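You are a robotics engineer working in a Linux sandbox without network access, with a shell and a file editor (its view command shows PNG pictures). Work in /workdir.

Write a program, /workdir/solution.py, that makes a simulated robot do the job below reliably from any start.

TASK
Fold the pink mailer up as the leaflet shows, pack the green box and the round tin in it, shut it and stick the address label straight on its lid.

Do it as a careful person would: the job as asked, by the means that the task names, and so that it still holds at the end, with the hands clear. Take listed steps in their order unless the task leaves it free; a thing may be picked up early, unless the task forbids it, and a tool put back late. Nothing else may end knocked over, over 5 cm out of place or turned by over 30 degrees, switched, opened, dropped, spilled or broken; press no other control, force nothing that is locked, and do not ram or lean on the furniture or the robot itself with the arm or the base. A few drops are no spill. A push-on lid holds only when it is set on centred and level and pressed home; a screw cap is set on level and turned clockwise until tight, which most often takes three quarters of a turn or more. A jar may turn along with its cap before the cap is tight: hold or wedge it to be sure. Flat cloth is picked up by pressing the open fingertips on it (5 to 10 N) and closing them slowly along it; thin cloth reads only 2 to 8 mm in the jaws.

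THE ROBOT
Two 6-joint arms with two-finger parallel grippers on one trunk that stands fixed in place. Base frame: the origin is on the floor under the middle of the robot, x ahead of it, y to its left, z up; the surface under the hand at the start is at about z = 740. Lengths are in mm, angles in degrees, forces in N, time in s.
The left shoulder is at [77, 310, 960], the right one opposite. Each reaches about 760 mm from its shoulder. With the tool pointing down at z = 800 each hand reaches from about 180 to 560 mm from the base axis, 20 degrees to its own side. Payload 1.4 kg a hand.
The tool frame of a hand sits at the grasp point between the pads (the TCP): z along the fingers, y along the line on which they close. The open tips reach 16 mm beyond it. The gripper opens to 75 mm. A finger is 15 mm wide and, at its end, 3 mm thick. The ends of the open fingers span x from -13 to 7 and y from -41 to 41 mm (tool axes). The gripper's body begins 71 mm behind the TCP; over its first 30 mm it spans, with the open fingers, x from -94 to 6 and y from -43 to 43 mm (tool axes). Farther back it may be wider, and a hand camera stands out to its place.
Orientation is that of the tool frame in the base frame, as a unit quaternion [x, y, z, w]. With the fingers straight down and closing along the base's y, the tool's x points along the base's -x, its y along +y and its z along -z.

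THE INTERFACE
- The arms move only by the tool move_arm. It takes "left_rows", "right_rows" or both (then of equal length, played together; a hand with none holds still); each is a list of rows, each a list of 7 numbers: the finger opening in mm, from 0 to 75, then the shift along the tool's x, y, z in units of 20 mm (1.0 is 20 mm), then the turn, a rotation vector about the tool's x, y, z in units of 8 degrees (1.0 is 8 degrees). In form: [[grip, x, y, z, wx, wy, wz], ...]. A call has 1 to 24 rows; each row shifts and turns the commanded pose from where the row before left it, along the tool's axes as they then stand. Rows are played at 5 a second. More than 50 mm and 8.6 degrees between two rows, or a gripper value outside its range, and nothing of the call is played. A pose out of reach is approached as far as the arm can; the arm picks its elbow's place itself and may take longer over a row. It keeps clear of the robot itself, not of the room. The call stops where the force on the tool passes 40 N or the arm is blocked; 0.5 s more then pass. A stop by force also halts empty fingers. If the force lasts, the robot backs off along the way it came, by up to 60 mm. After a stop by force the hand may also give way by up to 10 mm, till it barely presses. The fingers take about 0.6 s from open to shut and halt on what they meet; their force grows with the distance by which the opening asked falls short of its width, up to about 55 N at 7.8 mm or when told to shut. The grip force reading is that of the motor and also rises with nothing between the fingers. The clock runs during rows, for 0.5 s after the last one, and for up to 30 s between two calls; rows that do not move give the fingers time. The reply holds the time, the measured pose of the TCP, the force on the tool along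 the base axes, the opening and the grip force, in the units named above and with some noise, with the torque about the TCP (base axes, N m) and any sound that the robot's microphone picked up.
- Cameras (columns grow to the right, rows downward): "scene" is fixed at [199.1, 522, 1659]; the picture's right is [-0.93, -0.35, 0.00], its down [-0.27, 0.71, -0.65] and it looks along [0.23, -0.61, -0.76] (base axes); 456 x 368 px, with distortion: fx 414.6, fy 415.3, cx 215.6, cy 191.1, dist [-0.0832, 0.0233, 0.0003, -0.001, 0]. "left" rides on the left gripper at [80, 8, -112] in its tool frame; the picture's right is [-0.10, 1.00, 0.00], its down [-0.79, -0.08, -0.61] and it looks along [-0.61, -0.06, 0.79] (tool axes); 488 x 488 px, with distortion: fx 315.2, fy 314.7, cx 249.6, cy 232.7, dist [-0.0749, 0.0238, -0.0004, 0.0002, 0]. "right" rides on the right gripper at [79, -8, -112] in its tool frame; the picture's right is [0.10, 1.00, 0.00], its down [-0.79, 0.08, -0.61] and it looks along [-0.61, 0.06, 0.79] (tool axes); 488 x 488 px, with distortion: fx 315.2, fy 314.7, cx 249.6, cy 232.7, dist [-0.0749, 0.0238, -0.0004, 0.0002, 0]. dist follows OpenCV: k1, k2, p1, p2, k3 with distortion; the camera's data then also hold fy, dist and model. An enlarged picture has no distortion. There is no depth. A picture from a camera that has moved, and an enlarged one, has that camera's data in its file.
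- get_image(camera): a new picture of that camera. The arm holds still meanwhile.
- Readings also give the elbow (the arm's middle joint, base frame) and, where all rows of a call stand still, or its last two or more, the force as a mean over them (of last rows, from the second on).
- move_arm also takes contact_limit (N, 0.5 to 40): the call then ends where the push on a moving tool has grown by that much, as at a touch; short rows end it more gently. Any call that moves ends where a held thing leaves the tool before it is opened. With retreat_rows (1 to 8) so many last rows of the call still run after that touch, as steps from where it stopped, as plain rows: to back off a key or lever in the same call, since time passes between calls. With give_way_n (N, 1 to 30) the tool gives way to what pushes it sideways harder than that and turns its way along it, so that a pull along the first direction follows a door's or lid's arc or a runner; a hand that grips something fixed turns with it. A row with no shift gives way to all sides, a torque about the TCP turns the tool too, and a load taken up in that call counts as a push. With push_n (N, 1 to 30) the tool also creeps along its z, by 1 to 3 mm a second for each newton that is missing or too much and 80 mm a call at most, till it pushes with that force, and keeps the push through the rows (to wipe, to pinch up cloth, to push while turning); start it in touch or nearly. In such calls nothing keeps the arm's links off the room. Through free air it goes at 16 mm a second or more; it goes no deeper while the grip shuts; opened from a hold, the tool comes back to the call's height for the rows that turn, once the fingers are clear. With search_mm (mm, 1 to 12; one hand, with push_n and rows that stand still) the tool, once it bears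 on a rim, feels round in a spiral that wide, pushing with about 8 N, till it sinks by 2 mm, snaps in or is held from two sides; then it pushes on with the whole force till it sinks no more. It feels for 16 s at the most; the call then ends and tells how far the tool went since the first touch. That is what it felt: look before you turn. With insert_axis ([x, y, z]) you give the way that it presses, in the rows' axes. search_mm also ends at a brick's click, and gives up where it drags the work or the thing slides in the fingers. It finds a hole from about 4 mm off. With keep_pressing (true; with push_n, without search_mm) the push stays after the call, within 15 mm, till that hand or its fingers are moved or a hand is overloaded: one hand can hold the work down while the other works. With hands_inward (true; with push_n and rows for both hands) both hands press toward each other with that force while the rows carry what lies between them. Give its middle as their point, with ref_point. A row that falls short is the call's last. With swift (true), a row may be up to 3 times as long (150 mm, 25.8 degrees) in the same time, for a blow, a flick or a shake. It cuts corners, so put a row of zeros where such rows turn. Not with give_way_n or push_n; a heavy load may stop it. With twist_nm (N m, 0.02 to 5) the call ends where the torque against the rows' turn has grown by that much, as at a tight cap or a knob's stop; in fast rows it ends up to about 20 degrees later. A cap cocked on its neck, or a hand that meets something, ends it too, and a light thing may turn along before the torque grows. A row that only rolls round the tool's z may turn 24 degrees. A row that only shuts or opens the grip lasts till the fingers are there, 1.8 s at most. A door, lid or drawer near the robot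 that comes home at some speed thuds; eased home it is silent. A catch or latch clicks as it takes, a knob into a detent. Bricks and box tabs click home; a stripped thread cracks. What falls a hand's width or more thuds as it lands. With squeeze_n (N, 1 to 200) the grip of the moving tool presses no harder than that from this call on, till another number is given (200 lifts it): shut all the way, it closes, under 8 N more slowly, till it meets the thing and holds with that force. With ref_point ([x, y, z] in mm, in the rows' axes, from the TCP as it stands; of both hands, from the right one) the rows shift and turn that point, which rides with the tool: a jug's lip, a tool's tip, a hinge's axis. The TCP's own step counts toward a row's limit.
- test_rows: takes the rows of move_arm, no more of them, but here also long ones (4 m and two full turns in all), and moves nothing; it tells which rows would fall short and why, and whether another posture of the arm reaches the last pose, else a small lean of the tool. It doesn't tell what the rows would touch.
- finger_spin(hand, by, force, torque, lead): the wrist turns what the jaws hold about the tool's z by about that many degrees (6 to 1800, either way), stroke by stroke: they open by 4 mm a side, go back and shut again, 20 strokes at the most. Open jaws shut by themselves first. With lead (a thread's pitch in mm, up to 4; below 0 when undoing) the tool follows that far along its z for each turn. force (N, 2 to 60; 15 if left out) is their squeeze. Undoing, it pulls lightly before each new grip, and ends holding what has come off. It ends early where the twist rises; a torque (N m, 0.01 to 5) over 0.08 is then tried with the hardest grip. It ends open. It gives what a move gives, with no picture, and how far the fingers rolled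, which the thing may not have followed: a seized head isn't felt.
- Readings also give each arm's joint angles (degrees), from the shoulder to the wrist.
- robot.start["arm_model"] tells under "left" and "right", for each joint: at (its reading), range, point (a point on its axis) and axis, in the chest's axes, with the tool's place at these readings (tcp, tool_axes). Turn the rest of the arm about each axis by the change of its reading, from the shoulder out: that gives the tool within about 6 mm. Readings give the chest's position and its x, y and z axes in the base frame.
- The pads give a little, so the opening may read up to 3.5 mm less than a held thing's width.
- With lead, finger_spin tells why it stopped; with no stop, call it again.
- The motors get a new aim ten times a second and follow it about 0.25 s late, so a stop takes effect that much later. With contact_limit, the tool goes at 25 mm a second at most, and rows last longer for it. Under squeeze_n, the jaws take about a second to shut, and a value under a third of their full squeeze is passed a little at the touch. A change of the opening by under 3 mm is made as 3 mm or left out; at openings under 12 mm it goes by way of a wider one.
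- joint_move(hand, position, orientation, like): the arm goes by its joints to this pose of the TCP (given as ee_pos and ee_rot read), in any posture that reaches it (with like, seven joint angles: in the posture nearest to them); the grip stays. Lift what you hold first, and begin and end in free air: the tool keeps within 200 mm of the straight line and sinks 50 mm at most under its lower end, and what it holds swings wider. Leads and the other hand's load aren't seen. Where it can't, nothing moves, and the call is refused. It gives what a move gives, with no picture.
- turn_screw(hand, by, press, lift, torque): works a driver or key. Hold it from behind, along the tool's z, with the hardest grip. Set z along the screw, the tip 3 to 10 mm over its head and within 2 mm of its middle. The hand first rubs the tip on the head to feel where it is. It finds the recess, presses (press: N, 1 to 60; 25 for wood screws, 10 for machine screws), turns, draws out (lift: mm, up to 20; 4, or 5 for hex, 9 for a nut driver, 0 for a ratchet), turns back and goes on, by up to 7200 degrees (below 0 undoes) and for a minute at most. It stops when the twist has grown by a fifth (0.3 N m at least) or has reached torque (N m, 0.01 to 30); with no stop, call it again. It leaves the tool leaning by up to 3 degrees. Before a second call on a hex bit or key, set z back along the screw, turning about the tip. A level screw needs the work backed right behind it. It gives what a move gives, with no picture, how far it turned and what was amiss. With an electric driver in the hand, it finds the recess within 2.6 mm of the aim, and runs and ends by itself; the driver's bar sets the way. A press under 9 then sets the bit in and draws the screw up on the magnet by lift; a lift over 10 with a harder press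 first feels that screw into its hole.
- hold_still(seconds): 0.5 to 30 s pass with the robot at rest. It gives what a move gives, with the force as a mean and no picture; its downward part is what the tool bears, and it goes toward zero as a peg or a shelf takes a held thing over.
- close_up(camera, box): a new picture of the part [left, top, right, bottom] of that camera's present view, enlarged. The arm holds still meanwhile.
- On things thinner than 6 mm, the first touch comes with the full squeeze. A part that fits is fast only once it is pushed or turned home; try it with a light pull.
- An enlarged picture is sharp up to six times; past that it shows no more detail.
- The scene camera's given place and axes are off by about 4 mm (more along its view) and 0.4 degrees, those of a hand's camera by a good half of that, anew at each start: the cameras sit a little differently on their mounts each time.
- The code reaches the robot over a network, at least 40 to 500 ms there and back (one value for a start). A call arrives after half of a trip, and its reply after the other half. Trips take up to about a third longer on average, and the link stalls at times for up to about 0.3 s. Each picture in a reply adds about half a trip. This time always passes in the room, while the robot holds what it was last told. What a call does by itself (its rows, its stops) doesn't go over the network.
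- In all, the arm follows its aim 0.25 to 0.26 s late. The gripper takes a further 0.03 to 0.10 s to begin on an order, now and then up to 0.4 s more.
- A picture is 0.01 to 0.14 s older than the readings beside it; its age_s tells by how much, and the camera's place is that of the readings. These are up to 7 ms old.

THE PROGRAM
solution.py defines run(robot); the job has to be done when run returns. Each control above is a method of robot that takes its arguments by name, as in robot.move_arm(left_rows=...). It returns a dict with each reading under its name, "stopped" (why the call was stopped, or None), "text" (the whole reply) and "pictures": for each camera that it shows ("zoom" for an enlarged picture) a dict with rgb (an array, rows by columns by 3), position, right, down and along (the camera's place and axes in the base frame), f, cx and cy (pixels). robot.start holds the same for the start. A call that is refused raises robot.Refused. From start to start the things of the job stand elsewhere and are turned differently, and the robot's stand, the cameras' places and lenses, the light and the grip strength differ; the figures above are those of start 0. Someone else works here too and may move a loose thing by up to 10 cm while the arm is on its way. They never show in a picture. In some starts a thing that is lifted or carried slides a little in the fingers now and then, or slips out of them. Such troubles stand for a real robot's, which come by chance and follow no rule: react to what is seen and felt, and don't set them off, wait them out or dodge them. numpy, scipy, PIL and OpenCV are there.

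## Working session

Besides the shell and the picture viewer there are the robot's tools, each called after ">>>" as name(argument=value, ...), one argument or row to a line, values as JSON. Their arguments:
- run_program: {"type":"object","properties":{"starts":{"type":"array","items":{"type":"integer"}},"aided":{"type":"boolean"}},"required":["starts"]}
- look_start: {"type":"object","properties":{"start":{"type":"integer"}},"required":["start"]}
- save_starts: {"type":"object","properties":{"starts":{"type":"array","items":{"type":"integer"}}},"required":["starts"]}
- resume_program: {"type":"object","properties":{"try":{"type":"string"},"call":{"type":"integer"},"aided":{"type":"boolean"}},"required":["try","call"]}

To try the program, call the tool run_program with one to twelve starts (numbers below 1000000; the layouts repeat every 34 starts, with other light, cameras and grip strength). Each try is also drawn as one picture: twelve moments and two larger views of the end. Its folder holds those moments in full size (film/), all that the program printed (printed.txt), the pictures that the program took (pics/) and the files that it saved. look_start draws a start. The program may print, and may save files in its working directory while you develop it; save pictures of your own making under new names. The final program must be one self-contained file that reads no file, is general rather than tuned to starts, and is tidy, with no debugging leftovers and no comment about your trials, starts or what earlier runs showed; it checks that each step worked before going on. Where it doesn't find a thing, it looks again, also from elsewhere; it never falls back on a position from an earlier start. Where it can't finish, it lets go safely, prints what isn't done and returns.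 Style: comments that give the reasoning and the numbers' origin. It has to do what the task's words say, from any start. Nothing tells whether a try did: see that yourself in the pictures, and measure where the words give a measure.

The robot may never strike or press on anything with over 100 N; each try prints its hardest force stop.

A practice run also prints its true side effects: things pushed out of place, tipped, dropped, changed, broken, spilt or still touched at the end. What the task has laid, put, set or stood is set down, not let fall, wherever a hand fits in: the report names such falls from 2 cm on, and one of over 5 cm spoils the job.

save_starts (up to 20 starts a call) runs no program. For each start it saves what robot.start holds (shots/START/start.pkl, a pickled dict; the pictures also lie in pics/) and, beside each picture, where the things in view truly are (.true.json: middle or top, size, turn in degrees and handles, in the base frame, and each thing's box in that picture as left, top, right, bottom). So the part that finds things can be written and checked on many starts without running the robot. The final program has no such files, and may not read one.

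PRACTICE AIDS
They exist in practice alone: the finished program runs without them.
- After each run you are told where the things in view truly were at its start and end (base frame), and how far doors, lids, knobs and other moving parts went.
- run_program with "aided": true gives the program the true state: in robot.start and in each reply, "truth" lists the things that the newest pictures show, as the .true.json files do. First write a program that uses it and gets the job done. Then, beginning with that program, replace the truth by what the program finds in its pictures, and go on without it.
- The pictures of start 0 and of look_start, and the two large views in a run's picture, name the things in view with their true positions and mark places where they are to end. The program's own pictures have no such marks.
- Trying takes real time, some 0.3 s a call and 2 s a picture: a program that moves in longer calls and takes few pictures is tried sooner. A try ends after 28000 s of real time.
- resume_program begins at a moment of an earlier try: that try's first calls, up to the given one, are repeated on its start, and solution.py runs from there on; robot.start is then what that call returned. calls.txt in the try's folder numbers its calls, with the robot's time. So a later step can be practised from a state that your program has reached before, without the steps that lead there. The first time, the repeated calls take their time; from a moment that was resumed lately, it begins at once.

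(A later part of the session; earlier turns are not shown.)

```bash
cd /workdir; cat src/h_ways.py src/j_planner.py
```

```text
# ---------------------------------------------------------------------------- the hands' ways
# All are given for the left hand in the mailer's axes; the right hand does the mirror image.
# A crease keeps only a little over half of the angle it was bent to, so each is bent well past
# where it is to stay, and held there some seconds.

def along(angle):
    """The direction this far up from the u axis."""
    return vec(cosd(angle), 0, sind(angle))


def aside(angle):
    """The direction this far up from the v axis."""
    return vec(0, cosd(angle), sind(angle))


def touch(point, R, grip, finger, push=(0, 0, 0)):
    """One fingertip at the point: finger 1 is the rear or outer one, -1 the other."""
    arm = finger * grip / 2 * R[:, 1]
    return At(point - arm, R, grip, push, cross(arm, push))


BACK_CREASE, FRONT_CREASE, LID_CREASE = vec(54, 0, 1.4), vec(-54, 0, 1.4), vec(54, 0, 59.4)
WALL, LID = 58.0, 104.0  # height of the walls, length of the lid


def on_base(wall, press=0.0):
    """Holds the base down, clear of the other hand that raises this wall. While the lid swings over
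    the base, the hand stands on the side flap instead."""
    u, v, az, pitch, grip = {"back": (2, 50, 90, 15, 50), "front": (22, 58, 90, 42, 38), "lid": (-15, 174, 180, 10, 36)}[wall]
    return At((u, v, 6 - press / 8), held(az, pitch), grip, (0, 0, -press))


def pinch(press, tilt=0.0):
    """Lifts the lid of the flat blank by a good 10 degrees, which is as far as friction can be trusted.
    One fingertip presses the base, the other squeezes against the back ear's cut edge, and the hand
    leans over the first. The ear bends up too, so the hand is skewed by 11 degrees to bite with the
    finger's outer corner, which the rising edge cannot slip under.
    Gives the hand's place with open jaws, and the leaning way."""
    edge, across, hold = vec(107.5, 99, CARD / 2), rz(11)[:, 0], -press * UP  # the hand flexes 2 mm beyond it
    inner, upright = edge + UP * CARD / 2 - 70 * across, ry(1.5 + tilt) @ held(101, 3)
    way = []
    for angle, grip in zip(np.linspace(3, 19, 6), (62, 59, 59, 56, 56, 56)):
        span = BACK_CREASE + ry(-angle) @ (edge - BACK_CREASE) - inner
        Q = ry(-1 - atand(span[2], span[0]))
        jaws = Q @ across * (span @ Q @ across) / 2
        way.append(At(inner + jaws - 2 * UP, Q @ upright, grip, hold, cross(-jaws, hold) + cross(span, 2 * along(90 + angle))))
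    return At(inner + 37.5 * across - 5 * UP, upright, 75, hold, cross(-20 * across, hold)), way


def under_lid(back, force=1.0, v=62.0, under=1.4):
    """The lower finger under the lid from the side, with `force` times what it takes to hold the back
    wall at this angle. It reaches past the wing, whose crease is too weak to bear the load. As the lid
    rises the hand rolls, until its jaws stand astride the lid. The lid's own crease gives some 10 degrees."""
    lid = back + force * np.interp(back, [12, 45], [0, 10])
    slant, dip = (np.interp(lid, [12, 40, 65, 85], values) for values in ([-20, 10, 35, 45], [38, 28, 12, 0]))
    point = BACK_CREASE + WALL * along(back) + 64 * along(lid) + under * along(lid - 90) + [0, v, 0]
    return touch(point, ry(-lid) @ rz(-slant) @ held(180, 0, dip - 90), np.interp(lid, [35, 85], [60, 45]), 1,
                 force * np.interp(back, [12, 80], [1, 2.2]) * along(lid + 90))


def on_lid(back, grip, lid=None, press=0.0, bend=0.0):
    """Astride the lid's middle, the back wall and the lid at these angles to the table. The hand presses
    down the wall and bends its foot (N mm); it does both at the lid's crease, which so stays straight."""
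    lid, crease = back if lid is None else lid, BACK_CREASE + WALL * along(back) + [0, 20, 0]
    tip, push = crease + 62 * along(lid) + [0, 42, 0], bend / WALL * along(back + 90) - press * along(back)
    return At(tip, held(90, 45, lid - 90), grip, push, cross(crease - tip, push))


def before_front(angle, force, gap=0.0):
    """The front finger's pad under the front wall's edge, and from 90 degrees on its tip on the wall."""
    depth, lean, pitch, grip = (np.interp(angle, [30, 55, 90, 135], values) for values in
                                ([29, 18, 15, 15], [-40, -14, 2, 10], [20, 35, 35, 35], [75, 50, 36, 36]))
    face, way, finger = along(90 - angle), along(-lean), along(90 - lean)
    point = FRONT_CREASE + [0, 35, 0] + 57.5 * along(180 - angle) - 1.4 * face - gap * way
    point -= depth * (finger if angle < 90 + lean else along(180 - angle))
    way = way + np.clip((face @ finger) / (face @ way), -0.8, 0.8) * finger  # friction carries the rest
    return touch(point, held(90, pitch, -lean), grip, -1, force * way / (way @ face))


def on_front(grip, press=0.0, angle=88):
    """Astride the upright front wall, near its top."""
    return At(FRONT_CREASE + [0, 45, 0] + 36 * along(180 - angle), held(90, 42, 90 - angle), grip, (0, 0, -press))


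def behind_flap(flap, mailer, angle, force=0.0, gap=0.0, reach=38):
    """The shut fingers behind an ear or the wing, `reach` from its crease, to sweep it inward."""
    if flap == "wing":
        root, face, R = LID_CREASE + [0, 77, 55], along(180), held(90, 60)
    else:
        lean, back = np.interp(angle, [0, 70], [5, 0]), flap == "back ear"
        wall = mailer.folds["back"] if back else 180 - mailer.folds["front"]
        root = (BACK_CREASE + 10 * along(wall) if back else FRONT_CREASE + 14 * along(wall)) + [0, 85, 0]
        face, R = along(wall + (90 if back else -90)), held(90, 46 if back else 32, lean)
    out, way = face * sind(angle) + aside(0) * cosd(angle), face * cosd(angle) - aside(0) * sind(angle)
    tip = root + reach * out - (gap + np.interp(angle, [0, 45], [3.9, 6.4])) * way
    return At((*tip[:2], max(tip[2], 12)), R, 0, force * way * [1, 1, 0])  # the finger's corner is 5 mm lower


def way_behind(flap, mailer, angle):
    """The way in along the flap's back; an ear's leads down past the side flap."""
    beyond = behind_flap(flap, mailer, angle - 8, gap=11, reach=73)
    return [beyond.off(0, 0, z) for z in ((15, 5) if flap == "wing" else (65, 22))] + [behind_flap(flap, mailer, angle - 8, gap=11)]


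SIDE_CREASE = vec(0, 88.3, 1.4)


def outer_finger(v, z, lean, grip, push=(0, 0), u=-26, pitch=17, finger=1):
    """For the side wall the hand comes from the front and leans outward; push is inward and upward."""
    return touch(vec(u, v, z), held(180, pitch, -lean), grip, finger, (0, -push[0], push[1]))


def under_side(outer, reach, depth, lean, grip, force=0.0, **where):
    """The outer finger's pad under the side flap, `reach` from its crease, the tip `depth` further in."""
    point = SIDE_CREASE + reach * aside(outer) + 1.4 * aside(outer - 90) - depth * aside(max(outer, 90 - lean))
    return outer_finger(*point[1:], lean, grip, force * vec(sind(outer), cosd(outer)), **where)


def on_side(outer, top, grip, force=0.0, pitch=19):
    """Astride the side flap at the strip that becomes the wall's top."""
    tip = SIDE_CREASE + WALL * aside(outer) + 4.5 * aside(outer + top) - [28, 0, 0]
    return At(tip, held(180, pitch, outer + top - 90), grip, force * aside(outer - 90))


# The outer finger stands the outer wall up while the inner one bends the flap over into the box;
# then the jaws close on both walls, and the inner wall's tabs go home in the base's slots.
ROLL_UP = [outer_finger(178, 120, 35, 10, finger=-1), outer_finger(180, 92, 42, 20, finger=-1),
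           outer_finger(160, 66, 46, 40, finger=-1), outer_finger(153, 28, 46, 50),
           under_side(44, WALL, 15, 46, 50, 1), under_side(60, WALL, 12, 46, 50, 2),
           under_side(75, WALL, 11, 44, 50, 2.5, pitch=20), under_side(90, WALL, 10, 38, 48, 3, u=-20, pitch=22)]
ROLL_IN = [outer_finger(90, z, lean, grip, push, u=-20, pitch=22) for z, lean, grip, push in (
    (45, 20, 44, (2, -2)), (36, 8, 44, (1, -2)), (26, 0, 37, (0, -1.5)), (14, 0, 32, (0, 0)), (14, 0, 20, (0, 0)), (15, 0, 10, (0, 0)))]


def on_roll(z, grip, press=0.0):
    return At((-17, 85, z), held(180, 21), grip, (0, 0, -press))


def on_tuck(tuck, grip, press=0.0, share=0.0, pitch=15):
    """Astride the tuck flap of the upright lid. With share 1 the hand bends the tuck's crease with
    250 N mm, and leans on the lid so that the lid's own crease stays as it is."""
    lid = 90 + 6 * share
    ridge = LID_CREASE + [0, 26, 0] + LID * along(lid)
    tip, push = ridge + 35 * along(lid + tuck), -press * along(lid) - share * along(lid + 90)
    return At(tip, held(90, pitch, lid + tuck - 90), grip, push, cross(ridge - tip, push) - [0, 250 * share, 0])


def over_ridge(lid, tuck, lean, grip, on_tuck=0.0, on_lid=0.0, squeezed=0.0, reach=36):
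    """The jaws over the ridge between lid and tuck, the front fingertip on the tuck. It gives both
    creases these torques (N mm), until the jaws' squeeze takes the tuck's over (squeezed = 1)."""
    bearing = 90 + lid + tuck
    point = LID_CREASE + [0, 26, 0] + LID * along(90 + lid) + reach * along(bearing) + 1.4 * along(bearing - 90)
    across = on_tuck / reach
    lengthwise = (on_lid - across * (reach + LID * cosd(tuck))) / (LID * sind(max(tuck, 20)))
    at = touch(point, held(90, 15, lean), grip, -1, (1 - squeezed) * (across * along(bearing + 90) + lengthwise * along(bearing)))
    return at.but(push=at.push - UP * squeezed * on_lid / max(54 - at.tip[0], 40))


def atop_lid(lid, lean, grip, force):
    """The rear fingertip on the lid, 72 mm from its crease."""
    point = LID_CREASE + [0, 26, 0] + 72 * along(90 + lid) + 1.4 * along(lid)
    return touch(point, held(90, 15, lean), grip, 1, force * along(180 + lid))


# The tuck must point back at the lid by 115 degrees or so to pass inside the front wall.
SHUTTING = [[over_ridge(6, 50, 0, 60, 60, 110), over_ridge(12, 62, 0, 60, 150, 200), over_ridge(18, 76, 0, 60, 230, 230),
             over_ridge(25, 95, -2, 52, 250, 250)],
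            [over_ridge(28, 112, -2, 42, 220, 250, 0.5, 32)] + [over_ridge(34, 118, 2, 34, 220, 230, 1, 32)] * 2,
            [over_ridge(lid, tuck, lean, 34, 250, 200, 1, 32) for lid, tuck, lean in ((48, 118, 16), (60, 118, 28), (71, 116, 36))],
            [atop_lid(72, 25, 48, 3.5), atop_lid(74, 5, 60, 4), atop_lid(80, -4, 60, 4)], [atop_lid(90, -6, 60, 7)]]


def at_label(depth, z, grip, lean=60):
    """In the label's axes: the fingertips this far in from its near edge, the hand laid back."""
    return At((depth - 40, 0, z), held(90, 0, lean), grip)


# ---------------------------------------------------------------------------- choosing places

LOOSE = ("green box", "tin")


def level(places):
    """Origins on the table and yaws of places (x, y, yaw)."""
    return np.concatenate([places[..., :2], np.full(places.shape[:-1] + (1,), TABLE)], -1), places[..., 2]


def balls(points, radius):
    return np.concatenate([points, np.full(points.shape[:-1] + (1,), radius)], -1)


class Planner(Worker):
    """Finds where the work can be done. Costs are squares of what is missing of a margin: 100 means
    that a joint is at its stop, or that the arm touches something."""

    def strain(self, side, at, skip=()):
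        """The cost of a way point, or of a stack of them."""
        arm = self.hands.arm[side]
        q = arm.solve(at.tip, at.R, rounds=1)
        aims = q + np.multiply.outer([0, 0.5, 1] if at.push.any() else [0], arm.lead(q, at.push, at.twist))
        return (shortfall(arm.margin(aims).min(0), 10) ** 2
                + shortfall(body_gap(arm.chain(aims)).min(0), 15) ** 2 / 4
                + shortfall(self.bench.gap(arm_at(arm.real(q), at.grip), skip), 20) ** 2 / 4)

    def cost_here(self, needs, skip=()):
        return sum(self.strain(side, at.into(side, self.mailer.origin, self.mailer.yaw), skip) for side, at in needs)

    def outline(self, places):
        """Points of the mailer's rim if it stood at these places."""
        origins, yaws = level(places)
        rim = (self.mailer.points("rim")[::4] - self.mailer.origin) @ self.mailer.R
        return balls(rim @ inverse(rz(yaws)) + origins[..., None, :], 0)

    def place_costs(self, places, needs, skip):
        """`needs` lists (hand, way point) for the work to come."""
        here, (origins, yaws) = self.mailer.place, level(places)
        cost = sum(self.strain(side, at.into(side, origins, yaws), skip) for side, at in needs)
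        # On its way the mailer comes no nearer to anything than it is now, or than 12 mm.
        wanted = min(self.bench.gap(self.outline(here), skip), 12)
        for share, gap in ((0.3, wanted), (0.65, wanted), (1, 12)):
            cost += shortfall(self.bench.gap(self.outline(here + share * (places - here)), skip), gap) ** 2 / 2
        # The base must have the table under it.
        cost += shortfall(places[:, 0] - 54 * cosd(yaws) - 88 * np.abs(sind(yaws)), self.bench.edge + 5) ** 2 / 4
        # The flat blank can only be dragged, which hardly turns it.
        cost += (10 if self.mailer.folds["back"] < 30 else 0.1) * np.abs(yaws - here[2])
        return cost + 0.04 * norm(places[:, :2] - here[:2]) + (yaws / 12) ** 2

    def best_place(self, needs, skip=()):
        """The place for the mailer and its cost; it stays where it is unless a move gains something."""
        here = self.mailer.place
        staying = self.place_costs(here[None], needs, skip)[0]
        if staying < 15:
            return here, staying
        coarse = grid(np.arange(260, 440, 30), np.arange(-150, 226, 37.5), np.r_[-24:25:12, here[2]])
        found = [(staying - 12, 0, here)]
        for place in coarse[self.place_costs(coarse, needs, skip).argsort()[:3]]:
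            for reach, swing in ((20, 8), (8, 3), (4, 2)):
                places = around(place, reach, reach, swing, swing)
                costs = self.place_costs(places, needs, skip)
                place = places[costs.argmin()]
            found.append((costs.min(), len(found), place))
        cost, moved, place = min(found)
        return place, cost if moved else staying

    def room(self, place, needs):
        """Spheres that fill what the mailer and the hands take up for this work."""
        here = self.mailer.place
        hands = [at.into(side, *level(place)) for side, at in needs]
        return np.vstack([self.outline(here + share * (place - here)) for share in (0.3, 0.65, 1)]
                         + [hand_at(at.tip - TIP * at.R[:, 2], at.R, at.grip) for at in hands])

    def best_slide(self, name, room):
        """How the left hand best slides a loose thing to where it is in easy reach and out of `room`:
        its fingertips' pose on top of the thing, and the shift."""
        block, shoulder = self.bench.blocks[name], self.hands.arm["left"].points[0]
        top = block.at(0, 0, block.size[2] / 2 - 2)
        shifts = np.c_[grid(np.arange(240, 560, 25), np.arange(100, 520, 25)), np.full(13 * 17, top[2])] - top
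        body = balls(block.centre + np.outer([-0.5, 0, 0.5], rz(block.yaw)[:, 0]) * (block.size[0] - block.size[1]), 24)
        cost = 0.03 * norm(shifts) + shortfall(440, norm((top + shifts - shoulder)[:, :2])) ** 2 / 25
        cost += shortfall(top[0] + shifts[:, 0], self.bench.edge + 70) ** 2 / 4
        for share in np.linspace(0.2, 1, 5):
            moved = body + balls(share * shifts, 0)[:, None]
            for gap, now in ((self.bench.gap(moved, [name]), self.bench.gap(body, [name])), (self.mailer.gap(moved), self.mailer.gap(body))):
                cost += shortfall(gap, 25 if share == 1 else min(now, 10)) ** 2 / 2
        cost += shortfall(sphere_gap(moved, room), 45) ** 2 / 8
        best = None
        for az, pitch in grid([110, 145, 180, 215], [5, 22, 40]):
            at = At(top, held(az, pitch), 22, (0, 0, -5))
            total = cost + self.strain("left", at, [name]) + self.strain("left", at.but(tip=top + shifts, R=np.tile(at.R, (len(shifts), 1, 1))), [name])
            if best is None or total.min() < best[0]:
                best = total.min(), at, shifts[total.argmin()]
        return best[1:]

    def best_grip(self, name):
        """The left hand's best pose for gripping a loose thing, its pitch, and its cost."""
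        block = self.bench.blocks[name]
        bearings, pitches = ((block.yaw + vec(0, 180), [0, 10, 20, 30]) if name == "green box" else (np.arange(60, 271, 15), [20]))
        ways = grid(bearings, pitches)
        at = At(np.tile([*block.centre[:2], TABLE + 4], (len(ways), 1)), held(*ways.T), 66)
        cost = self.strain("left", at, [name]) + self.strain("left", at.but(tip=at.tip + 70 * UP), [name]) + 0.2 * ways[:, 1]
        cost += shortfall(self.mailer.gap(hand_at(at.tip - TIP * at.R[..., 2], at.R, at.grip)), 10) ** 2
        k = cost.argmin()
        return At(at.tip[k], at.R[k], at.grip), ways[k, 1], cost[k]
```

```bash
cd /workdir; cat src/e_hands.py src/i_worker.py
```

```text
# ---------------------------------------------------------------------------- moving

class At:
    """A point of a hand's way: the middle between the fingertips, the tool's axes, the opening, and
    the force (N) and torque (N mm) that the fingertips are to exert there."""

    def __init__(self, tip, R, grip, push=(0, 0, 0), twist=(0, 0, 0)):
        self.tip, self.R, self.grip = np.array(tip, float), R, grip
        self.push, self.twist = np.array(push, float), np.array(twist, float)

    def but(self, **changes):
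        return At(**vars(self) | changes)

    def off(self, *shift, out=0.0, grip=None):
        """Without force, shifted, and drawn back along the fingers by `out`."""
        return At(self.tip + (shift or 0) - out * self.R[:, 2], self.R, self.grip if grip is None else grip)

    def into(self, side, origin, yaw):
        """A point of a left hand's way in a thing's own axes, as this hand's in the base frame."""
        mirror = np.diag([1, SIGN[side], 1])
        M = rz(yaw) @ mirror
        return At(origin + M @ self.tip, M @ self.R @ mirror, self.grip, M @ self.push, SIGN[side] * M @ self.twist)

    def towards(self, goal, share):
        a, b = vars(self), vars(goal)
        return At(R=self.R @ turn(share * turn_of(self.R.T @ goal.R)), **{k: a[k] + share * (b[k] - a[k]) for k in a if k != "R"})


def stack(way, name):
    return np.array([getattr(at, name) for at in way], float)


class Track:
    """One row for each way point, with the joint angles to command there."""

    def __init__(self, arm, way, rests=None):
        if rests is None:
            rests = arm.nearest(arm.solve(stack(way, "tip"), stack(way, "R")), stack(way, "tip"))
        self.way, self.aims = way, arm.allowed(rests + arm.lead(rests, stack(way, "push"), stack(way, "twist")))


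class Hands:
    """Moves both hands and takes their pictures, in true (calibrated) coordinates."""

    FRICTION = vec(0.12, 0.38, 0.35, 0.25, 0.2, 0.17)  # degrees by which each joint trails when it moves

    def __init__(self, robot):
        self.robot, self.reply, self.heard, self.short = robot, robot.start, "", 0
        self.arm = {side: Arm(robot.start, side) for side in SIDES}
        self.goal = {side: At(*self.pose(side), self.width(side)) for side in SIDES}
        # The last command is the wished joint angles, plus friction's lag on the side `slack` (-1 to 1)
        # to which each joint last moved, plus a trim for what the joints are found to be off besides.
        self.aim, self.wish, self.slack, self.trim = ({side: np.zeros(6) for side in SIDES} for _ in range(4))
        self.adrift = set()
        for side in SIDES:
            self.anchor(side)

    def joints(self, side):
        return np.array(self.reply[side + "_joint angles"])[Arm.USED]

    def pose(self, side, q=None):
        p, R = self.arm[side].real(self.joints(side) if q is None else q)[:2]
        return p + TIP * R[:, 2], R

    def width(self, side):
        return float(self.reply[side + "_width"])

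    def spheres(self, side):
        return arm_at(self.arm[side].real(self.joints(side)), self.width(side))

    def halted(self, side):
        """After a stop the command is the pose that was measured then, a few millimetres from this one."""
        self.aim[side] = self.wish[side] = self.joints(side)
        self.goal[side] = At(*self.pose(side), self.goal[side].grip)
        self.adrift.add(side)

    def anchor(self, side):
        """Rows are steps from the last command. In free air, a joint move makes that known exactly."""
        self.halted(side)
        p, R = self.arm[side].chain(self.aim[side])[:2]
        with suppress(self.robot.Refused):
            self.reply = self.robot.joint_move(hand=side, position=p.tolist(), like=np.insert(self.aim[side], 2, 0).tolist(),
                                               orientation=Rotation.from_matrix(R).as_quat().tolist())
            self.adrift.remove(side)

    def commands(self, side, wishes):
        slacks = []
        for step in np.diff(np.vstack([self.wish[side], wishes]), axis=0):
            self.slack[side] = (self.slack[side] + step / 0.15).clip(-1, 1)
            slacks.append(self.slack[side])
        return self.arm[side].allowed(wishes + self.trim[side] + self.FRICTION * slacks)

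    def retrim(self, side):
        """For a hand that has come to rest in free air: the next move makes up for what it is off."""
        miss = self.wish[side] - self.joints(side)
        self.trim[side] = (self.trim[side] + 0.5 * miss * (np.abs(self.slack[side]) == 1)).clip(-1.5, 1.5)
        self.wish[side] = self.joints(side)

    def track(self, side, way, speed):
        """Straight lines through the way points. A newton moves the command by up to 7 mm, so a
        change of force is spread over several rows too."""
        rows, here = [], self.goal[side]
        for goal in way:
            n = int(np.ceil(max(norm(goal.tip - here.tip) / (0.2 * speed), norm(turn_of(here.R.T @ goal.R)) / 7,
                                norm(goal.push - here.push) / 2.5, 1) - 1e-3))
            rows += [here.towards(goal, (k + 1) / n) for k in range(n)]
            here = goal
        return Track(self.arm[side], rows)

    def play(self, tracks, **options):
        """Plays tracks for one hand or both together. Gives the number of rows that are left when
        the robot stops early, and why it did. A row that falls a little short ends only its call."""
        first, length = 0, max(len(track.way) for track in tracks.values())
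        while first < length:
            rows, aims, numbers = {}, {}, np.arange(first, min(first + 24, length))
            for side, track in tracks.items():
                k = numbers.clip(0, len(track.way) - 1)
                aims[side] = self.commands(side, track.aims[k])
                p, R = self.arm[side].chain(np.vstack([self.aim[side], aims[side]]))[:2]
                back = inverse(R[:-1])
                rows[side + "_rows"] = np.c_[stack(track.way, "grip")[k].clip(0, 75), apply(back, np.diff(p, axis=0)) / 20,
                                             turn_of(back @ R[1:]) / 8]
            steps = np.vstack(list(rows.values()))
            if norm(steps[:, 1:4]).max() > 2.45 or norm(steps[:, 4:]).max() > 1.06:
                options = options | {"swift": True}
            try:
                self.reply = self.robot.move_arm(**{name: r.tolist() for name, r in rows.items()}, **options)
            except self.robot.Refused as why:
                return length - first, str(why)
            text = self.reply["text"]
            self.heard += "".join(re.findall(r"heard:.*", text))
            stop, short = re.search(r"stopped in row (\d+).*", text), re.search(r"out of reach.*?row (\d+).*short by ([\d.]+).*", text)
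            played = min(int((stop or short)[1]), len(numbers)) if stop or short else len(numbers)
            first += played
            for side, track in tracks.items():
                k = min(first, len(track.way)) - 1
                self.aim[side], self.wish[side], self.goal[side] = aims[side][played - 1], track.aims[k], track.way[k]
            if stop or self.reply["stopped"] and not short:
                for side in SIDES:
                    self.halted(side)
                return length - first + 1, stop[0] if stop else self.reply["stopped"]
            before, self.short = self.short, float(short[2]) if short else 0
            if self.short > max(before + 3, 25):
                return length - first, short[0]
        return 0, None

    def wait(self, seconds):
        self.reply = self.robot.hold_still(seconds=seconds)

    def view(self, camera):
        """A new picture; a hand's camera gets its calibrated place."""
        view = View(self.robot.get_image(camera=camera)["pictures"][camera], np.vstack([self.spheres(side) for side in SIDES]))
        if camera in SIDES:
            view.side, view.joints = camera, self.joints(camera)
            p, R = self.arm[camera].chain(view.joints)[:2]
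            view.mount = R.T @ (view.eye - p), R.T @ view.R
            view.eye, view.R = self.arm[camera].camera(view.joints, view.mount)
        return view


# ---------------------------------------------------------------------------- getting about

def mirrored(side, az, pitch=0.0, lean=0.0):
    """held() for the left hand, or its mirror image for the right."""
    return held(SIGN[side] * az, pitch, SIGN[side] * lean)


def shortfall(value, wanted):
    return np.maximum(wanted - value, 0)


class Worker:
    """The hands, with what is known of the mailer and the bench, and safe ways to move them."""

    def __init__(self, robot):
        self.hands, self.mailer = Hands(robot), None
        self.bench = Bench(np.full(len(Bench.CELLS), 90.0))
        self.load = {side: np.zeros((0, 4)) for side in SIDES}  # spheres of what a hand holds, in its axes

    def gaps(self, side, q, grip):
        """An arm's gaps to the table, the stand, the other arm, the bench's things and the mailer."""
        chain = self.hands.arm[side].real(q)
        spheres = np.concatenate([arm_at(chain, grip), carried(self.load[side], *chain[:2])], 1)
        return np.stack([(spheres[..., 2] - spheres[..., 3]).min(1) - TABLE,
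                         body_gap(self.hands.arm[side].chain(q)),
                         sphere_gap(spheres, self.hands.spheres(OTHER[side])) - 10,
                         self.bench.gap(spheres),
                         self.mailer.gap(spheres) if self.mailer else np.full(len(q), 99)], 1)

    def play(self, tracks, **options):
        """Plays tracks to their end. Card that springs out of the jaws stops a call like a thing that is
        lost; then both hands take their ways up again, and the pictures tell later what came of it."""
        hands = self.hands
        for _ in range(4):
            ways = {side: tracks[side].way if side in tracks else [hands.goal[side]] for side in SIDES}
            left, why = hands.play(tracks, **options)
            if not why:
                for side in tracks:
                    if not hands.goal[side].push.any() and not hands.short and self.gaps(side, hands.joints(side)[None], [hands.width(side)]).min() > 3:
                        hands.retrim(side)
                return
            if "left the tool" not in why:
                break
            done = max(len(track.way) for track in tracks.values()) - left
            tracks = {side: hands.track(side, way[min(done, len(way) - 1):], 200) for side, way in ways.items()}
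        raise Failed(why)

    def go(self, side, way, speed=120, **options):
        self.play({side: self.hands.track(side, way, speed)}, **options)

    def haul(self, side, at, speed, within):
        """Goes to a point against friction. What the soft arm falls short by is added to its aim."""
        lead = np.zeros(3)
        for _ in range(4):
            self.go(side, [at.but(tip=at.tip + lead)], speed)
            miss = (at.tip - self.hands.pose(side)[0]) * [1, 1, 0]
            if norm(miss) < within:
                break
            lead += miss * min(1, 15 / norm(miss))

    def travel(self, side, goal):
        """Takes a hand through free air, by its joints: directly, or by a detour if that is clearer."""
        hands, arm, start = self.hands, self.hands.arm[side], self.hands.goal[side]
        best = None
        for x, y, z in ((0, 0, 0), (0, 0, 50), (0, 60, 40), (0, 0, 120), (0, 130, 70), (50, 60, 100), (-60, 60, 110),
                        (0, 70, 190), (0, 200, 140), (60, 0, 200), (-100, 0, 80), (-120, 60, 150), (-150, 160, 120)):
            detour = [start.off(x, SIGN[side] * y, z), goal.off(x, SIGN[side] * y, z)]
            for vias in ([detour[:1], detour[1:], detour] if z else [[]]):
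                way = [start] + vias + [goal]
                corners = arm.solve(stack(way, "tip"), stack(way, "R"))
                if vias and arm.margin(corners[1:-1]).min() < 2:
                    continue
                # A row takes at most 45 mm, or 11 degrees of a joint.
                steps = np.maximum(norm(np.diff(stack(way, "tip"), axis=0)) / 45, np.abs(np.diff(corners, axis=0)).max(1) / 11)
                marks = np.r_[0, np.cumsum(np.ceil(steps + 1e-3))]
                rows = np.arange(marks[-1] + 1)
                q = np.stack([np.interp(rows, marks, joint) for joint in corners.T], 1)
                grip = np.interp(rows, [0, marks[-1]], [start.grip, goal.grip])
                # 25 mm all round, but near its ends no more than they have.
                gaps = self.gaps(side, q, grip)
                wanted = np.minimum(np.minimum(gaps[0] + 5 * rows[:, None], gaps[-1] + 5 * rows[::-1, None]) - 3, 25)
                lack = shortfall(gaps, wanted).max()
                if best is None or len(rows) + 1.5 * lack < best[0]:
                    best = len(rows) + 1.5 * lack, lack, q[1:], grip[1:], shortfall(gaps, np.minimum(wanted, 0)).max()
            if best[1] < 4:
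                break
        _, _, q, grip, clash = best
        if clash > 5 or arm.margin(q[-1]) < -8:
            raise Failed(f"the {side} hand has no free way to {np.round(goal.tip)}")
        p, R = arm.real(q)[:2]
        self.play({side: Track(arm, [At(*pose) for pose in zip(p + TIP * R[..., 2], R, grip)][:-1] + [goal.off()], q)})
        if side in hands.adrift:
            hands.anchor(side)

    def face(self, side, target, az, pitch, lean=0, distance=340):
        """Takes a hand to a free pose, as near to this one as may be, from which its camera sees the
        target. The gripper fills the picture's lower part, so the aim is 24 degrees off the tool's axis."""
        k = grid([0, -20, 20], [1, 0.6, 0.2], [1, 0.85, 1.2], [0, -60, 60], [0, 60, 120])
        R = mirrored(side, az + k[:, 0], pitch * k[:, 1], lean * k[:, 1])
        tips = target + np.c_[k[:, 3], SIGN[side] * k[:, 4], 0 * k[:, 4]]
        tips -= apply(R, vec(80, 0, -112 - TIP) + np.outer(distance * k[:, 2], [-0.41, 0, 0.91]))
        q = self.hands.arm[side].solve(tips, R)
        cost = np.abs(k - k[0]) @ [0.15, 10, 15, 0.06, 0.06] + 3 * shortfall(self.hands.arm[side].margin(q), 8)
        near = cost.argsort()[:60]
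        lack = shortfall(self.gaps(side, q[near], np.full(len(near), 75.0)), 25).sum(1)
        best = near[(cost[near] + 2 * lack).argmin()]
        with suppress(Failed):  # the view from where the hand gets to may still serve
            self.travel(side, At(tips[best], R[best], 75))

    def park(self, side):
        self.travel(side, At((270, 390 * SIGN[side], TABLE + 220), mirrored(side, 180, 8), 75))

    def find_blank(self):
        """Looks for the flat blank all over the bench with both hands' cameras, if need be from
        several places. Gives the sights that show it."""
        places = grid(np.arange(170, 500, 22), np.arange(-220, 240, 22), np.arange(-56, 57, 8))
        for x, y, az in ((300, 210, 105), (240, 230, 135), (370, 230, 95), (300, 330, 95)):
            for side in sorted(SIDES, key=lambda side: SIGN[side] * self.hands.goal[side].tip[1]):
                self.travel(side, At((x, SIGN[side] * y, TABLE + 230), mirrored(side, az, 10), 75))
            views = [self.hands.view(side) for side in SIDES]
            for view in views:
                self.mailer = search([view], Mailer((0, 0, TABLE), np.eye(3)), places)
                if self.sight(view)[1].support > 0.7:
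                    return [self.sight(view) for view in views]
        raise Failed("the flat mailer is nowhere to be seen")

    def sight(self, view):
        """A hand's view with the flat blank fitted to it, free in all six ways."""
        guess = search([view], self.mailer, around(self.mailer.place, 40, 8, 6, 3))
        return view, fit([view], guess, free=(25, 25, 25, 5, 5, 5), gates=(20, 16, 12, 9, 6, 4, 3, 2, 1.5))

    def settle(self, sights):
        """Calibrates the arms with these sights, and fits the blank to each of them anew."""
        place, misfits = calibrate(self.hands.arm, [s for s in sights if s[1].support > 0.6], self.mailer.place)
        self.mailer = self.mailer.placed(*place)
        for k, (view, _) in enumerate(sights):
            view.eye, view.R = self.hands.arm[view.side].camera(view.joints, view.mount)
            sights[k] = view, fit([view], self.mailer, free=(25, 25, 25, 5, 5, 5))
        for side in SIDES:
            self.hands.goal[side] = At(*self.hands.pose(side), self.hands.goal[side].grip)
        return misfits

    def learn_arms(self):
        """The hands lie degrees off from where the motors read them. The flat blank is a pattern of known
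        size, so views of it from postures like those of the work tell the joints' errors."""
        hands, sights = self.hands, self.find_blank()
        self.settle(sights)
        self.bench = Bench(90 + 2 * ((Bench.CELLS - self.mailer.at(270, 0, 0)) @ self.mailer.R[:, 0]).clip(0))

        def watch(sides):
            for side in sides:
                self.face(side, self.mailer.at(30, 60 * SIGN[side], 0), 115, 18, distance=380)

        for side in SIDES:
            self.park(OTHER[side])
            for pose in ((90, 32, -28), (100, 3, -35), (60, 12, 5), (90, 32, 35), (100, 0, 45), (135, 10, 15),
                         (180, 8, 30), (185, 22, 0), (180, 12, -42)):
                self.face(side, self.mailer.at(45, 0, 0), *pose)
                sights.append(self.sight(hands.view(side)))
            self.settle(sights)
        self.park("right")
        watch(SIDES)
        sights += [self.sight(hands.view(side)) for side in SIDES]
        self.settle(sights)
        return sights, self.settle(sights)
```

```bash
cd /workdir; cat src/z_dev.py; cat mk.sh; cat tmp/lg.sh
```

```text
# ---------------------------------------------------------------- development aids
import pickle, os, sys, time, glob, traceback, json
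np.set_printoptions(precision=1, suppress=True, linewidth=220)
_log = open('log.txt', 'w', buffering=1)
def log(*a): _log.write(' '.join(map(str, a)) + '\n')
NAMES = {'front':'front wall','back':'back wall','lid':'lid','tuck':'tuck flap'}
SHORT = {'front':'F','back':'B','lid':'lid','tuck':'tuck'}
for _s in SIDES:
    for _a,_b,_k in (('front ear','front ear','fe'),('back ear','back ear','be'),('outer','outer wall','o'),('top','wall top','t'),('inner','inner wall','i'),('wing','lid wing','w')):
        NAMES[f'{_s} {_a}'] = f'{_s} {_b}'; SHORT[f'{_s} {_a}'] = _s[0].upper()+_k
class Dev: fresh = set(); moved = 0; job = None; truth = {}; n = 0; gauge = None; t = 0; shots = 0
def true_place():
    m = Dev.truth.get('pink mailer')
    return None if m is None else gauged(vec(*m['centre'][:2], m['yaw'] + 90))
def gauged(p):
    if Dev.gauge is None: return p
    a, b = Dev.gauge; d = rz(b[2] - a[2])[:2, :2] @ (p[:2] - a[:2]) + b[:2]
    return vec(*d, p[2] + b[2] - a[2])
def true_folds(): return {k: Dev.truth['pink mailer ' + n]['now'] for k, n in NAMES.items() if 'pink mailer ' + n in Dev.fresh}
def fold_line(f): return ' '.join(f'{SHORT[k]}={v:.0f}' for k, v in f.items() if k in SHORT and abs(v) > 0.6)
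def truth_line():
    m = Dev.truth.get('pink mailer')
    return (f"{true_place()} tilt {m['tilt']} " if m else '') + fold_line(true_folds()) + ' ?' + ','.join(SHORT[k] for k in NAMES if k not in true_folds())
class Counting:
    def __init__(s, robot): s._r = robot; s.start = robot.start; s.Refused = robot.Refused
    def __getattr__(s, k):
        f = getattr(s._r, k)
        def g(**kw):
            try: r = f(**kw)
            except s.Refused as e: log('    ! refused', k, str(e)[:200]); raise
            Dev.n += 1; Dev.t = r.get('t', Dev.t)
            if 't' in r: Dev.moved = Dev.n
            if 't' in r and k not in ('get_image', 'close_up'): Dev.fresh = set()
            if r.get('truth') is not None and r.get('pictures'): Dev.truth.update({t['name']: t for t in r['truth']}); Dev.fresh = Dev.fresh | {t['name'] for t in r['truth']}
            if k in ('move_arm', 'joint_move', 'hold_still'):
                for line in r['text'].split('\n'):
                    if not line.startswith(('t:', 'stops so far', 'left_', 'right_', 'left joints', 'right joints', 'chest')): log('    !', line[:230])
            return r
        return g
_play = Hands.play
def _logged_play(self, tracks, **options):
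    out = _play(self, tracks, **options); m = Dev.job.mailer if Dev.job else None
    o, M = (m.origin, m.R) if m else (np.zeros(3), np.eye(3))
    where = [f.name for f in traceback.extract_stack()[:-1] if f.name not in ('play', 'move', '<module>', 'run', 'main', 'do', '<lambda>', 'go', 'reach', 'insist', 'face', 'dev_run')][-2:]
    for s, tr in tracks.items():
        p, Rr = self.pose(s); a = tr.way[-1]
        log(f"#{Dev.n} {self.reply['t']} {'/'.join(where)} {s[0].upper()}{len(tr.way)} at {M.T@(p-o)} d {M.T@(p-a.tip)} r {M.T@turn_of(Rr@a.R.T)} F {M.T@self.reply[s+'_contact_force']}{' w %.1f' % self.width(s) if a.grip < 74 else ''}{' g %.0f' % self.reply[s+'_grip_force'] if a.grip < 1 and self.width(s) > 1 else ''}", out[1] or '')
        LAGS.append((s, tr.aims[-1], self.joints(s), tr.aims[-1] - tr.aims[max(-2, -len(tr.aims))], norm(a.push), self.trim[s], self.slack[s], where[-1], Dev.n))
    return out
LAGS = []
Hands.play = _logged_play
def scene_shot(j, tag='', half=190, centre=None):
    sc = Dev.scene; d = np.array([sc['right'], sc['down'], sc['along']]) @ ((j.mailer.at(20, 0, 50) if centre is None else centre) - sc['position'])
    x, y, w = sc['cx'] + sc['f']*d[0]/d[2], sc['cy'] + sc['f']*d[1]/d[2], sc['f']*half/d[2]
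    r = j.hands.robot.close_up(camera='scene', box=[max(0,x-w), max(0,y-w*.8), min(455,x+w), min(367,y+w*.8)])
    cv2.imwrite(f'v{Dev.n:03d}{tag}.jpg', r['pictures']['zoom']['rgb'][..., ::-1]); log(f'#{Dev.n}   >> {tag}', truth_line())
def slim(view):
    d = dict(vars(view))
    for k in ('tint', 'pink', 'dark', 'border', 'votes', 'tree'): d.pop(k, None)
    return d
def begin(robot, cls):
    Dev.scene = {k: v for k, v in robot.start['pictures']['scene'].items() if k != 'rgb'}
    Dev.truth = {t['name']: t for t in robot.start.get('truth') or []}
    Dev.job = cls(Counting(robot)); return Dev.job

DRY = bool(os.environ.get('DRY'))
class Pk(pickle.Pickler):
    def persistent_id(s, o):
        if isinstance(o, type) and o.__module__ == Job.__module__: return o.__name__
        if isinstance(o, Counting): return 'robot'
        if isinstance(o, View): return ('view', slim(o))
def unpk(path, robot):
    class U(pickle.Unpickler):
        def persistent_load(s, k):
            if not isinstance(k, tuple): return robot if k == 'robot' else globals()[k]
            d = k[1]; return View(dict(rgb=d['rgb'], position=d['eye'], right=d['R'][:, 0], down=d['R'][:, 1], along=d['R'][:, 2], f=d['focal'][0], fy=d['focal'][1], cx=d['middle'][0], cy=d['middle'][1], dist=d['dist']), d['robot'])
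    return U(open(path, 'rb')).load()
def thing_truth(name):
    t = Dev.truth.get({'tin': 'round tin', 'label': 'address label'}.get(name, name))
    return None if t is None else vec(*gauged(vec(*t['centre'][:2], t['yaw'] + 90 * (name == 'label'))), t['centre'][2])
class DevJob(Job):
    cheat = True; extra = False
    def look(self, side, az=125):
        if DRY:
            self.face(side, self.mailer.at(20, 0, 30), az, 15, distance=400); M_[0] = self.mailer; return
        return super().look(side, az)
    def measure(self, views):
        prior = self.mailer; t0 = time.process_time()
        got = Job.measure(self, views); side = views[0].side; dt = time.process_time() - t0
        rec = dict(n=Dev.n, step=Dev.step, views=[slim(v) for v in views], prior=(prior.place, prior.folds), holds=dict(self.holds), worked=set(self.worked), locked=set(self.locked))
        if Dev.aided:
            if len(true_folds()) < len(NAMES): self.hands.robot.get_image(camera='scene')
            tp, tf = true_place(), true_folds(); tp[2] = prior.yaw + wrap(tp[2] - prior.yaw, 180)
            rec['truth'] = tp, tf, Dev.truth['pink mailer']['tilt'], Dev.truth['pink mailer']['centre'][2]
            bad = {SHORT[k]: round(got.folds[k] - v) for k, v in tf.items() if abs(got.folds[k] - v) > 5}
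            log(f'#{Dev.n} LOOK {side[0]} sup {got.support:.2f} err', np.round(got.place - tp), str(bad).replace("'", ''), 'moved', np.round(tp - prior.place), 'true', truth_line(), f'| {dt:.1f}s')
        else: log(f'#{Dev.n} LOOK {side[0]} sup {got.support:.2f} moved', np.round(got.place - prior.place), got.place, fold_line(got.folds), f'| {dt:.1f}s')
        rec['got'] = got.place, got.folds
        for v in rec['views']: v['rgb'] = cv2.imencode('.png', v['rgb'])[1]
        pickle.dump(rec, open(f'look{Dev.n:04d}.pkl', 'wb'))
        return got
    def seat_tabs(self, side): return super().seat_tabs(side) or DRY
    def gone(self, block): return not DRY and super().gone(block)
    def inside(self, name):
        if DRY: self.look('left', 100); return name not in self.bench.blocks
        out = super().inside(name); log('   INSIDE', name, out); return out
    def label_on_lid(self):
        if DRY: Dev.lab = getattr(Dev, 'lab', 0) + 1; return vec(0, 0, 0) if Dev.lab > 1 else None
        out = super().label_on_lid(); log('   LABEL', out); return out
    def peek(self, tag=''):
        if tag == 'held' and not DRY: pickle.dump(dict(view=slim(self.hands.view('right')), pose=self.hands.pose('right'), place=self.mailer.place), open('held.pkl', 'wb')); return
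        if DRY or not Dev.aided: return
        if tag: return scene_shot(self, tag)
        im = self.hands.robot.get_image(camera='scene')['pictures']['scene']['rgb']; log(f'#{Dev.n}   >>', truth_line())
        sc = Dev.scene; d = np.array([sc['right'], sc['down'], sc['along']]) @ (self.mailer.at(20, 0, 70) - sc['position'])
        x, y = int(np.clip(sc['cx'] + sc['f']*d[0]/d[2], 95, 360)), int(np.clip(sc['cy'] + sc['f']*d[1]/d[2], 85, 282))
        cv2.imwrite(f'v{Dev.n:03d}.jpg', cv2.resize(np.asarray(im)[y-85:y+85, x-95:x+95, ::-1], None, fx=2.5, fy=2.5, interpolation=cv2.INTER_CUBIC))
    def find(self, name):
        if DRY:
            b = self.bench.blocks[name]; self.face('right' if name == 'label' else 'left', b.centre, 170, 12, distance=330); return b
        b = super().find(name); log(f'#{Dev.n} FIND', name, b.centre, round(b.yaw, 1), round(b.misfit, 2), 'true', thing_truth(name)); return b
    def best_place(self, needs, skip=()):
        t0 = time.process_time(); p, c = super().best_place(needs, skip); log('   PLAN', self.mailer.place, '->', p, f'cost {c:.0f}', skip, f'{time.process_time()-t0:.1f}s'); return p, c
    def choose(self, options, first=None, **kw):
        side, place = super().choose(options, first, **kw); c = self.place_costs(place[None], options[side], ())[0]
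        if c > 20: log('   CHOSE', Dev.k, side, place, f'cost {c:.0f}', ' '.join(f'{k}{s[0]}:{self.why(s, at.into(s, *level(place)))}' for k, (s, at) in enumerate(options[side]) if self.strain(s, at.into(s, *level(place))) > 8), 'rim %.0f' % min(self.bench.gap(self.outline(self.mailer.place + f * (place - self.mailer.place))) for f in (.3, .65, 1)))
        return side, place
    def why(self, s, at):
        arm = self.hands.arm[s]; q = arm.solve(at.tip, at.R); aims = q + np.outer([0, .5, 1], arm.lead(q, at.push, at.twist)); sp = arm_at(arm.real(q), at.grip)
        g = {'J': arm.margin(aims).min() * 2, 'body': body_gap(arm.chain(aims)).min() + 5, 'field': self.bench.gap(sp, list(self.bench.blocks))} | {k[:4]: b.gap(sp) for k, b in self.bench.blocks.items()}
        return ','.join(f'{k}{v / 2 if k == "J" else v - 5 * (k == "body"):.0f}' for k, v in g.items() if v < 16)
    def best_slide(self, name, room):
        at, shift = super().best_slide(name, room); log('   SLIDE', name, at.tip, shift, at.R[:, 2] * 10); return at, shift
    def best_grip(self, name):
        out = super().best_grip(name); log('   GRIP', name, out[0].R[:, 2] * 10, out[1:]); return out
    def travel(self, side, goal):
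        try: super().travel(side, goal)
        except Failed as e:
            q = self.hands.arm[side].solve(goal.tip, goal.R)
            log('   ! travel:', e, 'margin %.0f' % self.hands.arm[side].margin(q), 'gaps', self.gaps(side, q[None], [goal.grip])[0], 'from', self.gaps(side, self.hands.joints(side)[None], [self.hands.width(side)])[0]); raise
    def look_round(self):
        if not DRY:
            super().look_round()
            t = Dev.truth.get('pink mailer')
            if t: Dev.gauge = vec(*t['centre'][:2], t['yaw'] + 90), self.mailer.place
            log('SURVEY', self.mailer.place, 'gauge', Dev.gauge, 'edge', self.bench.edge, {k: (b.centre, round(b.yaw)) for k, b in self.bench.blocks.items()}); return
        T = Dev.truth; self.mailer = M_[0]
        for a in self.hands.arm.values(): a.errors = a.errors * 0
        for s in SIDES: self.hands.anchor(s)
        x0 = max(self.mailer.points('rim')[:, 0].max() + 10, 550); C = Bench.CELLS
        self.bench = Bench(np.where((C[:, 0] > x0) & (C[:, 1] > -350) & (C[:, 1] < 40), 20 + 2.2 * (C[:, 0] - x0), 0), min(190, self.mailer.points('rim')[:, 0].min()))
        real = sorted(f for f in glob.glob('/workdir/runs/*/ck0.pkl') if int(f.split('start')[1].split('/')[0]) % 34 == int(sys.argv[1]) and f >= '/workdir/runs/097')
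        if real:
            o = unpk(real[-1], None)[0]; self.bench = o.bench; M_[0] = self.mailer = o.mailer.folded({}); log('REAL', real[-1]); return
        for k in THINGS:
            t = thing_truth(k); self.bench.note(k, Block((*t[:2], TABLE + THINGS[k][1]), t[2], THINGS[k][0]))
def dev_run(robot, upto=None, cheat=True, extra=False, tries=2):
    resume = robot.start['t'] > 1; Job.TRIES = tries
    if resume:
        key = lambda r: vec(r['t'], *r['left_joint angles'], *r['right_joint angles'])
        cks = [(norm(np.load(f) - key(robot.start)), -os.path.getmtime(f), f[:-4]) for f in glob.glob('/workdir/runs/*/ck*.npy')]
        d, _, path = min(cks); log('RESUME', path, round(d, 1))
        c = Counting(robot); j, d = unpk(path + '.pkl', c); Dev.job = j
        for k, v in d.items(): setattr(Dev, k, v)
        Dev.n = Dev.moved = d.get('moved', Dev.n - 1); j.mailer = j.mailer.folded({})
        for a in ('worked', 'locked'): vars(j).setdefault(a, set())
        j.hands.short = 0
    else:
        j = begin(robot, DevJob); Dev.k = 0; Dev.step = 'survey'
    Dev.aided = robot.start.get('truth') is not None; j.cheat = cheat and Dev.aided; j.extra = extra
    try:
        if not resume: j.look_round()
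        for k, step in enumerate(j.steps()):
            if k < Dev.k: continue
            Dev.k, Dev.step = k, step[0]
            if not DRY: Pk(open(f'ck{k}.pkl', 'wb')).dump((j, {a: getattr(Dev, a) for a in ('k', 'n', 'gauge', 'truth', 'scene', 't', 'step', 'moved')}))
            if not DRY: r = j.hands.reply; np.save(f'ck{k}.npy', vec(r['t'], *r['left_joint angles'], *r['right_joint angles']))
            if k == upto: break
            log(f'#{Dev.n} {Dev.t} ===== ck{k} @{Dev.moved}', step[0]); j.insist(*step)
        log(f'#{Dev.n} {Dev.t} ===== END @{Dev.moved} cpu {time.process_time():.0f}')
    except Failed as e: log('===== FAILED', e); print('FAILED', e)
    except Exception: log(traceback.format_exc()); print(traceback.format_exc()[-300:])
    pickle.dump(LAGS, open('lags.pkl', 'wb'))
_print = print
def print(*a): log('   PRINT', *a); _print(*a)
M_ = [None]
def resumed(robot):
    key = lambda r: vec(r['t'], *r['left_joint angles'], *r['right_joint angles'])
    d, _, path = min((norm(np.load(f) - key(robot.start)), -os.path.getmtime(f), f[:-4]) for f in glob.glob('/workdir/runs/*/ck*.npy'))
    log('RESUME', path, round(d, 1)); j, d = unpk(path + '.pkl', Counting(robot)); Dev.job = j
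    for k, v in d.items(): setattr(Dev, k, v)
    Dev.n = Dev.moved = d.get('moved', Dev.n - 1); Dev.aided = robot.start.get('truth') is not None; j.cheat = Dev.aided; j.hands.short = 0
    return j
def tip_shot(j, side, finger=0, half=60, tag=''):
    g = j.hands.width(side) / 2 * finger; x, y = 249.6 + 315 * (g + 8 * (1 if side == 'right' else -1)) / 150, 232.7 - 315 * 0.1
    if not hasattr(Dev, 'mount'): Dev.mount = {}
    if side not in Dev.mount: Dev.mount[side] = j.hands.view(side)
    v = Dev.mount[side]; v.eye, v.R = j.hands.arm[side].camera(j.hands.joints(side), v.mount); p, R = j.hands.pose(side)
    x, y = v.project(p + g * R[:, 1])
    r = j.hands.robot.close_up(camera=side, box=[max(0, x - half), max(0, y - half), min(487, x + half), min(487, y + half)])
    cv2.imwrite(f'v{Dev.n:03d}{tag}.jpg', r['pictures']['zoom']['rgb'][..., ::-1]); log(f'#{Dev.n}   >> {tag}', truth_line())
#!/bin/bash
# usage: mk.sh < experiment   : solution.py = src + dev aids + experiment
cd /workdir; cat > tmp/exp.py; cat src/[a-y]_*.py src/z_dev.py tmp/exp.py > solution.py; python3 -m py_compile solution.py
#!/bin/bash
# usage: lg.sh run fromRegex toRegex
cd /workdir; for d in runs/$1; do echo "== $d"; sed -n "/${2:-SURVEY}/,/${3:-ZZZZ}/p" $d/log.txt | grep -av 'travel/travel\|SURVEY' | sed -E 's/^(#[0-9]+) [0-9.]+ [a-z_]+\//\1 /; s/^(#[0-9]+) [0-9.]+ /\1 /; s/ \?[A-Za-z,]*//; s/([0-9])\.([] ])/\1\2/g; s/ [LR][a-z]*=-?[0-2] / /g; s/ [LR][a-z]*=-?[0-2] / /g; s/ [LR][a-z]*=-?[0-2]$//; s/ +/ /g; s/\[ /[/g; s/-0([] ])/0\1/g; s/the right //; s/\(the readings.*//' | cut -c1-${W:-150}; done
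```

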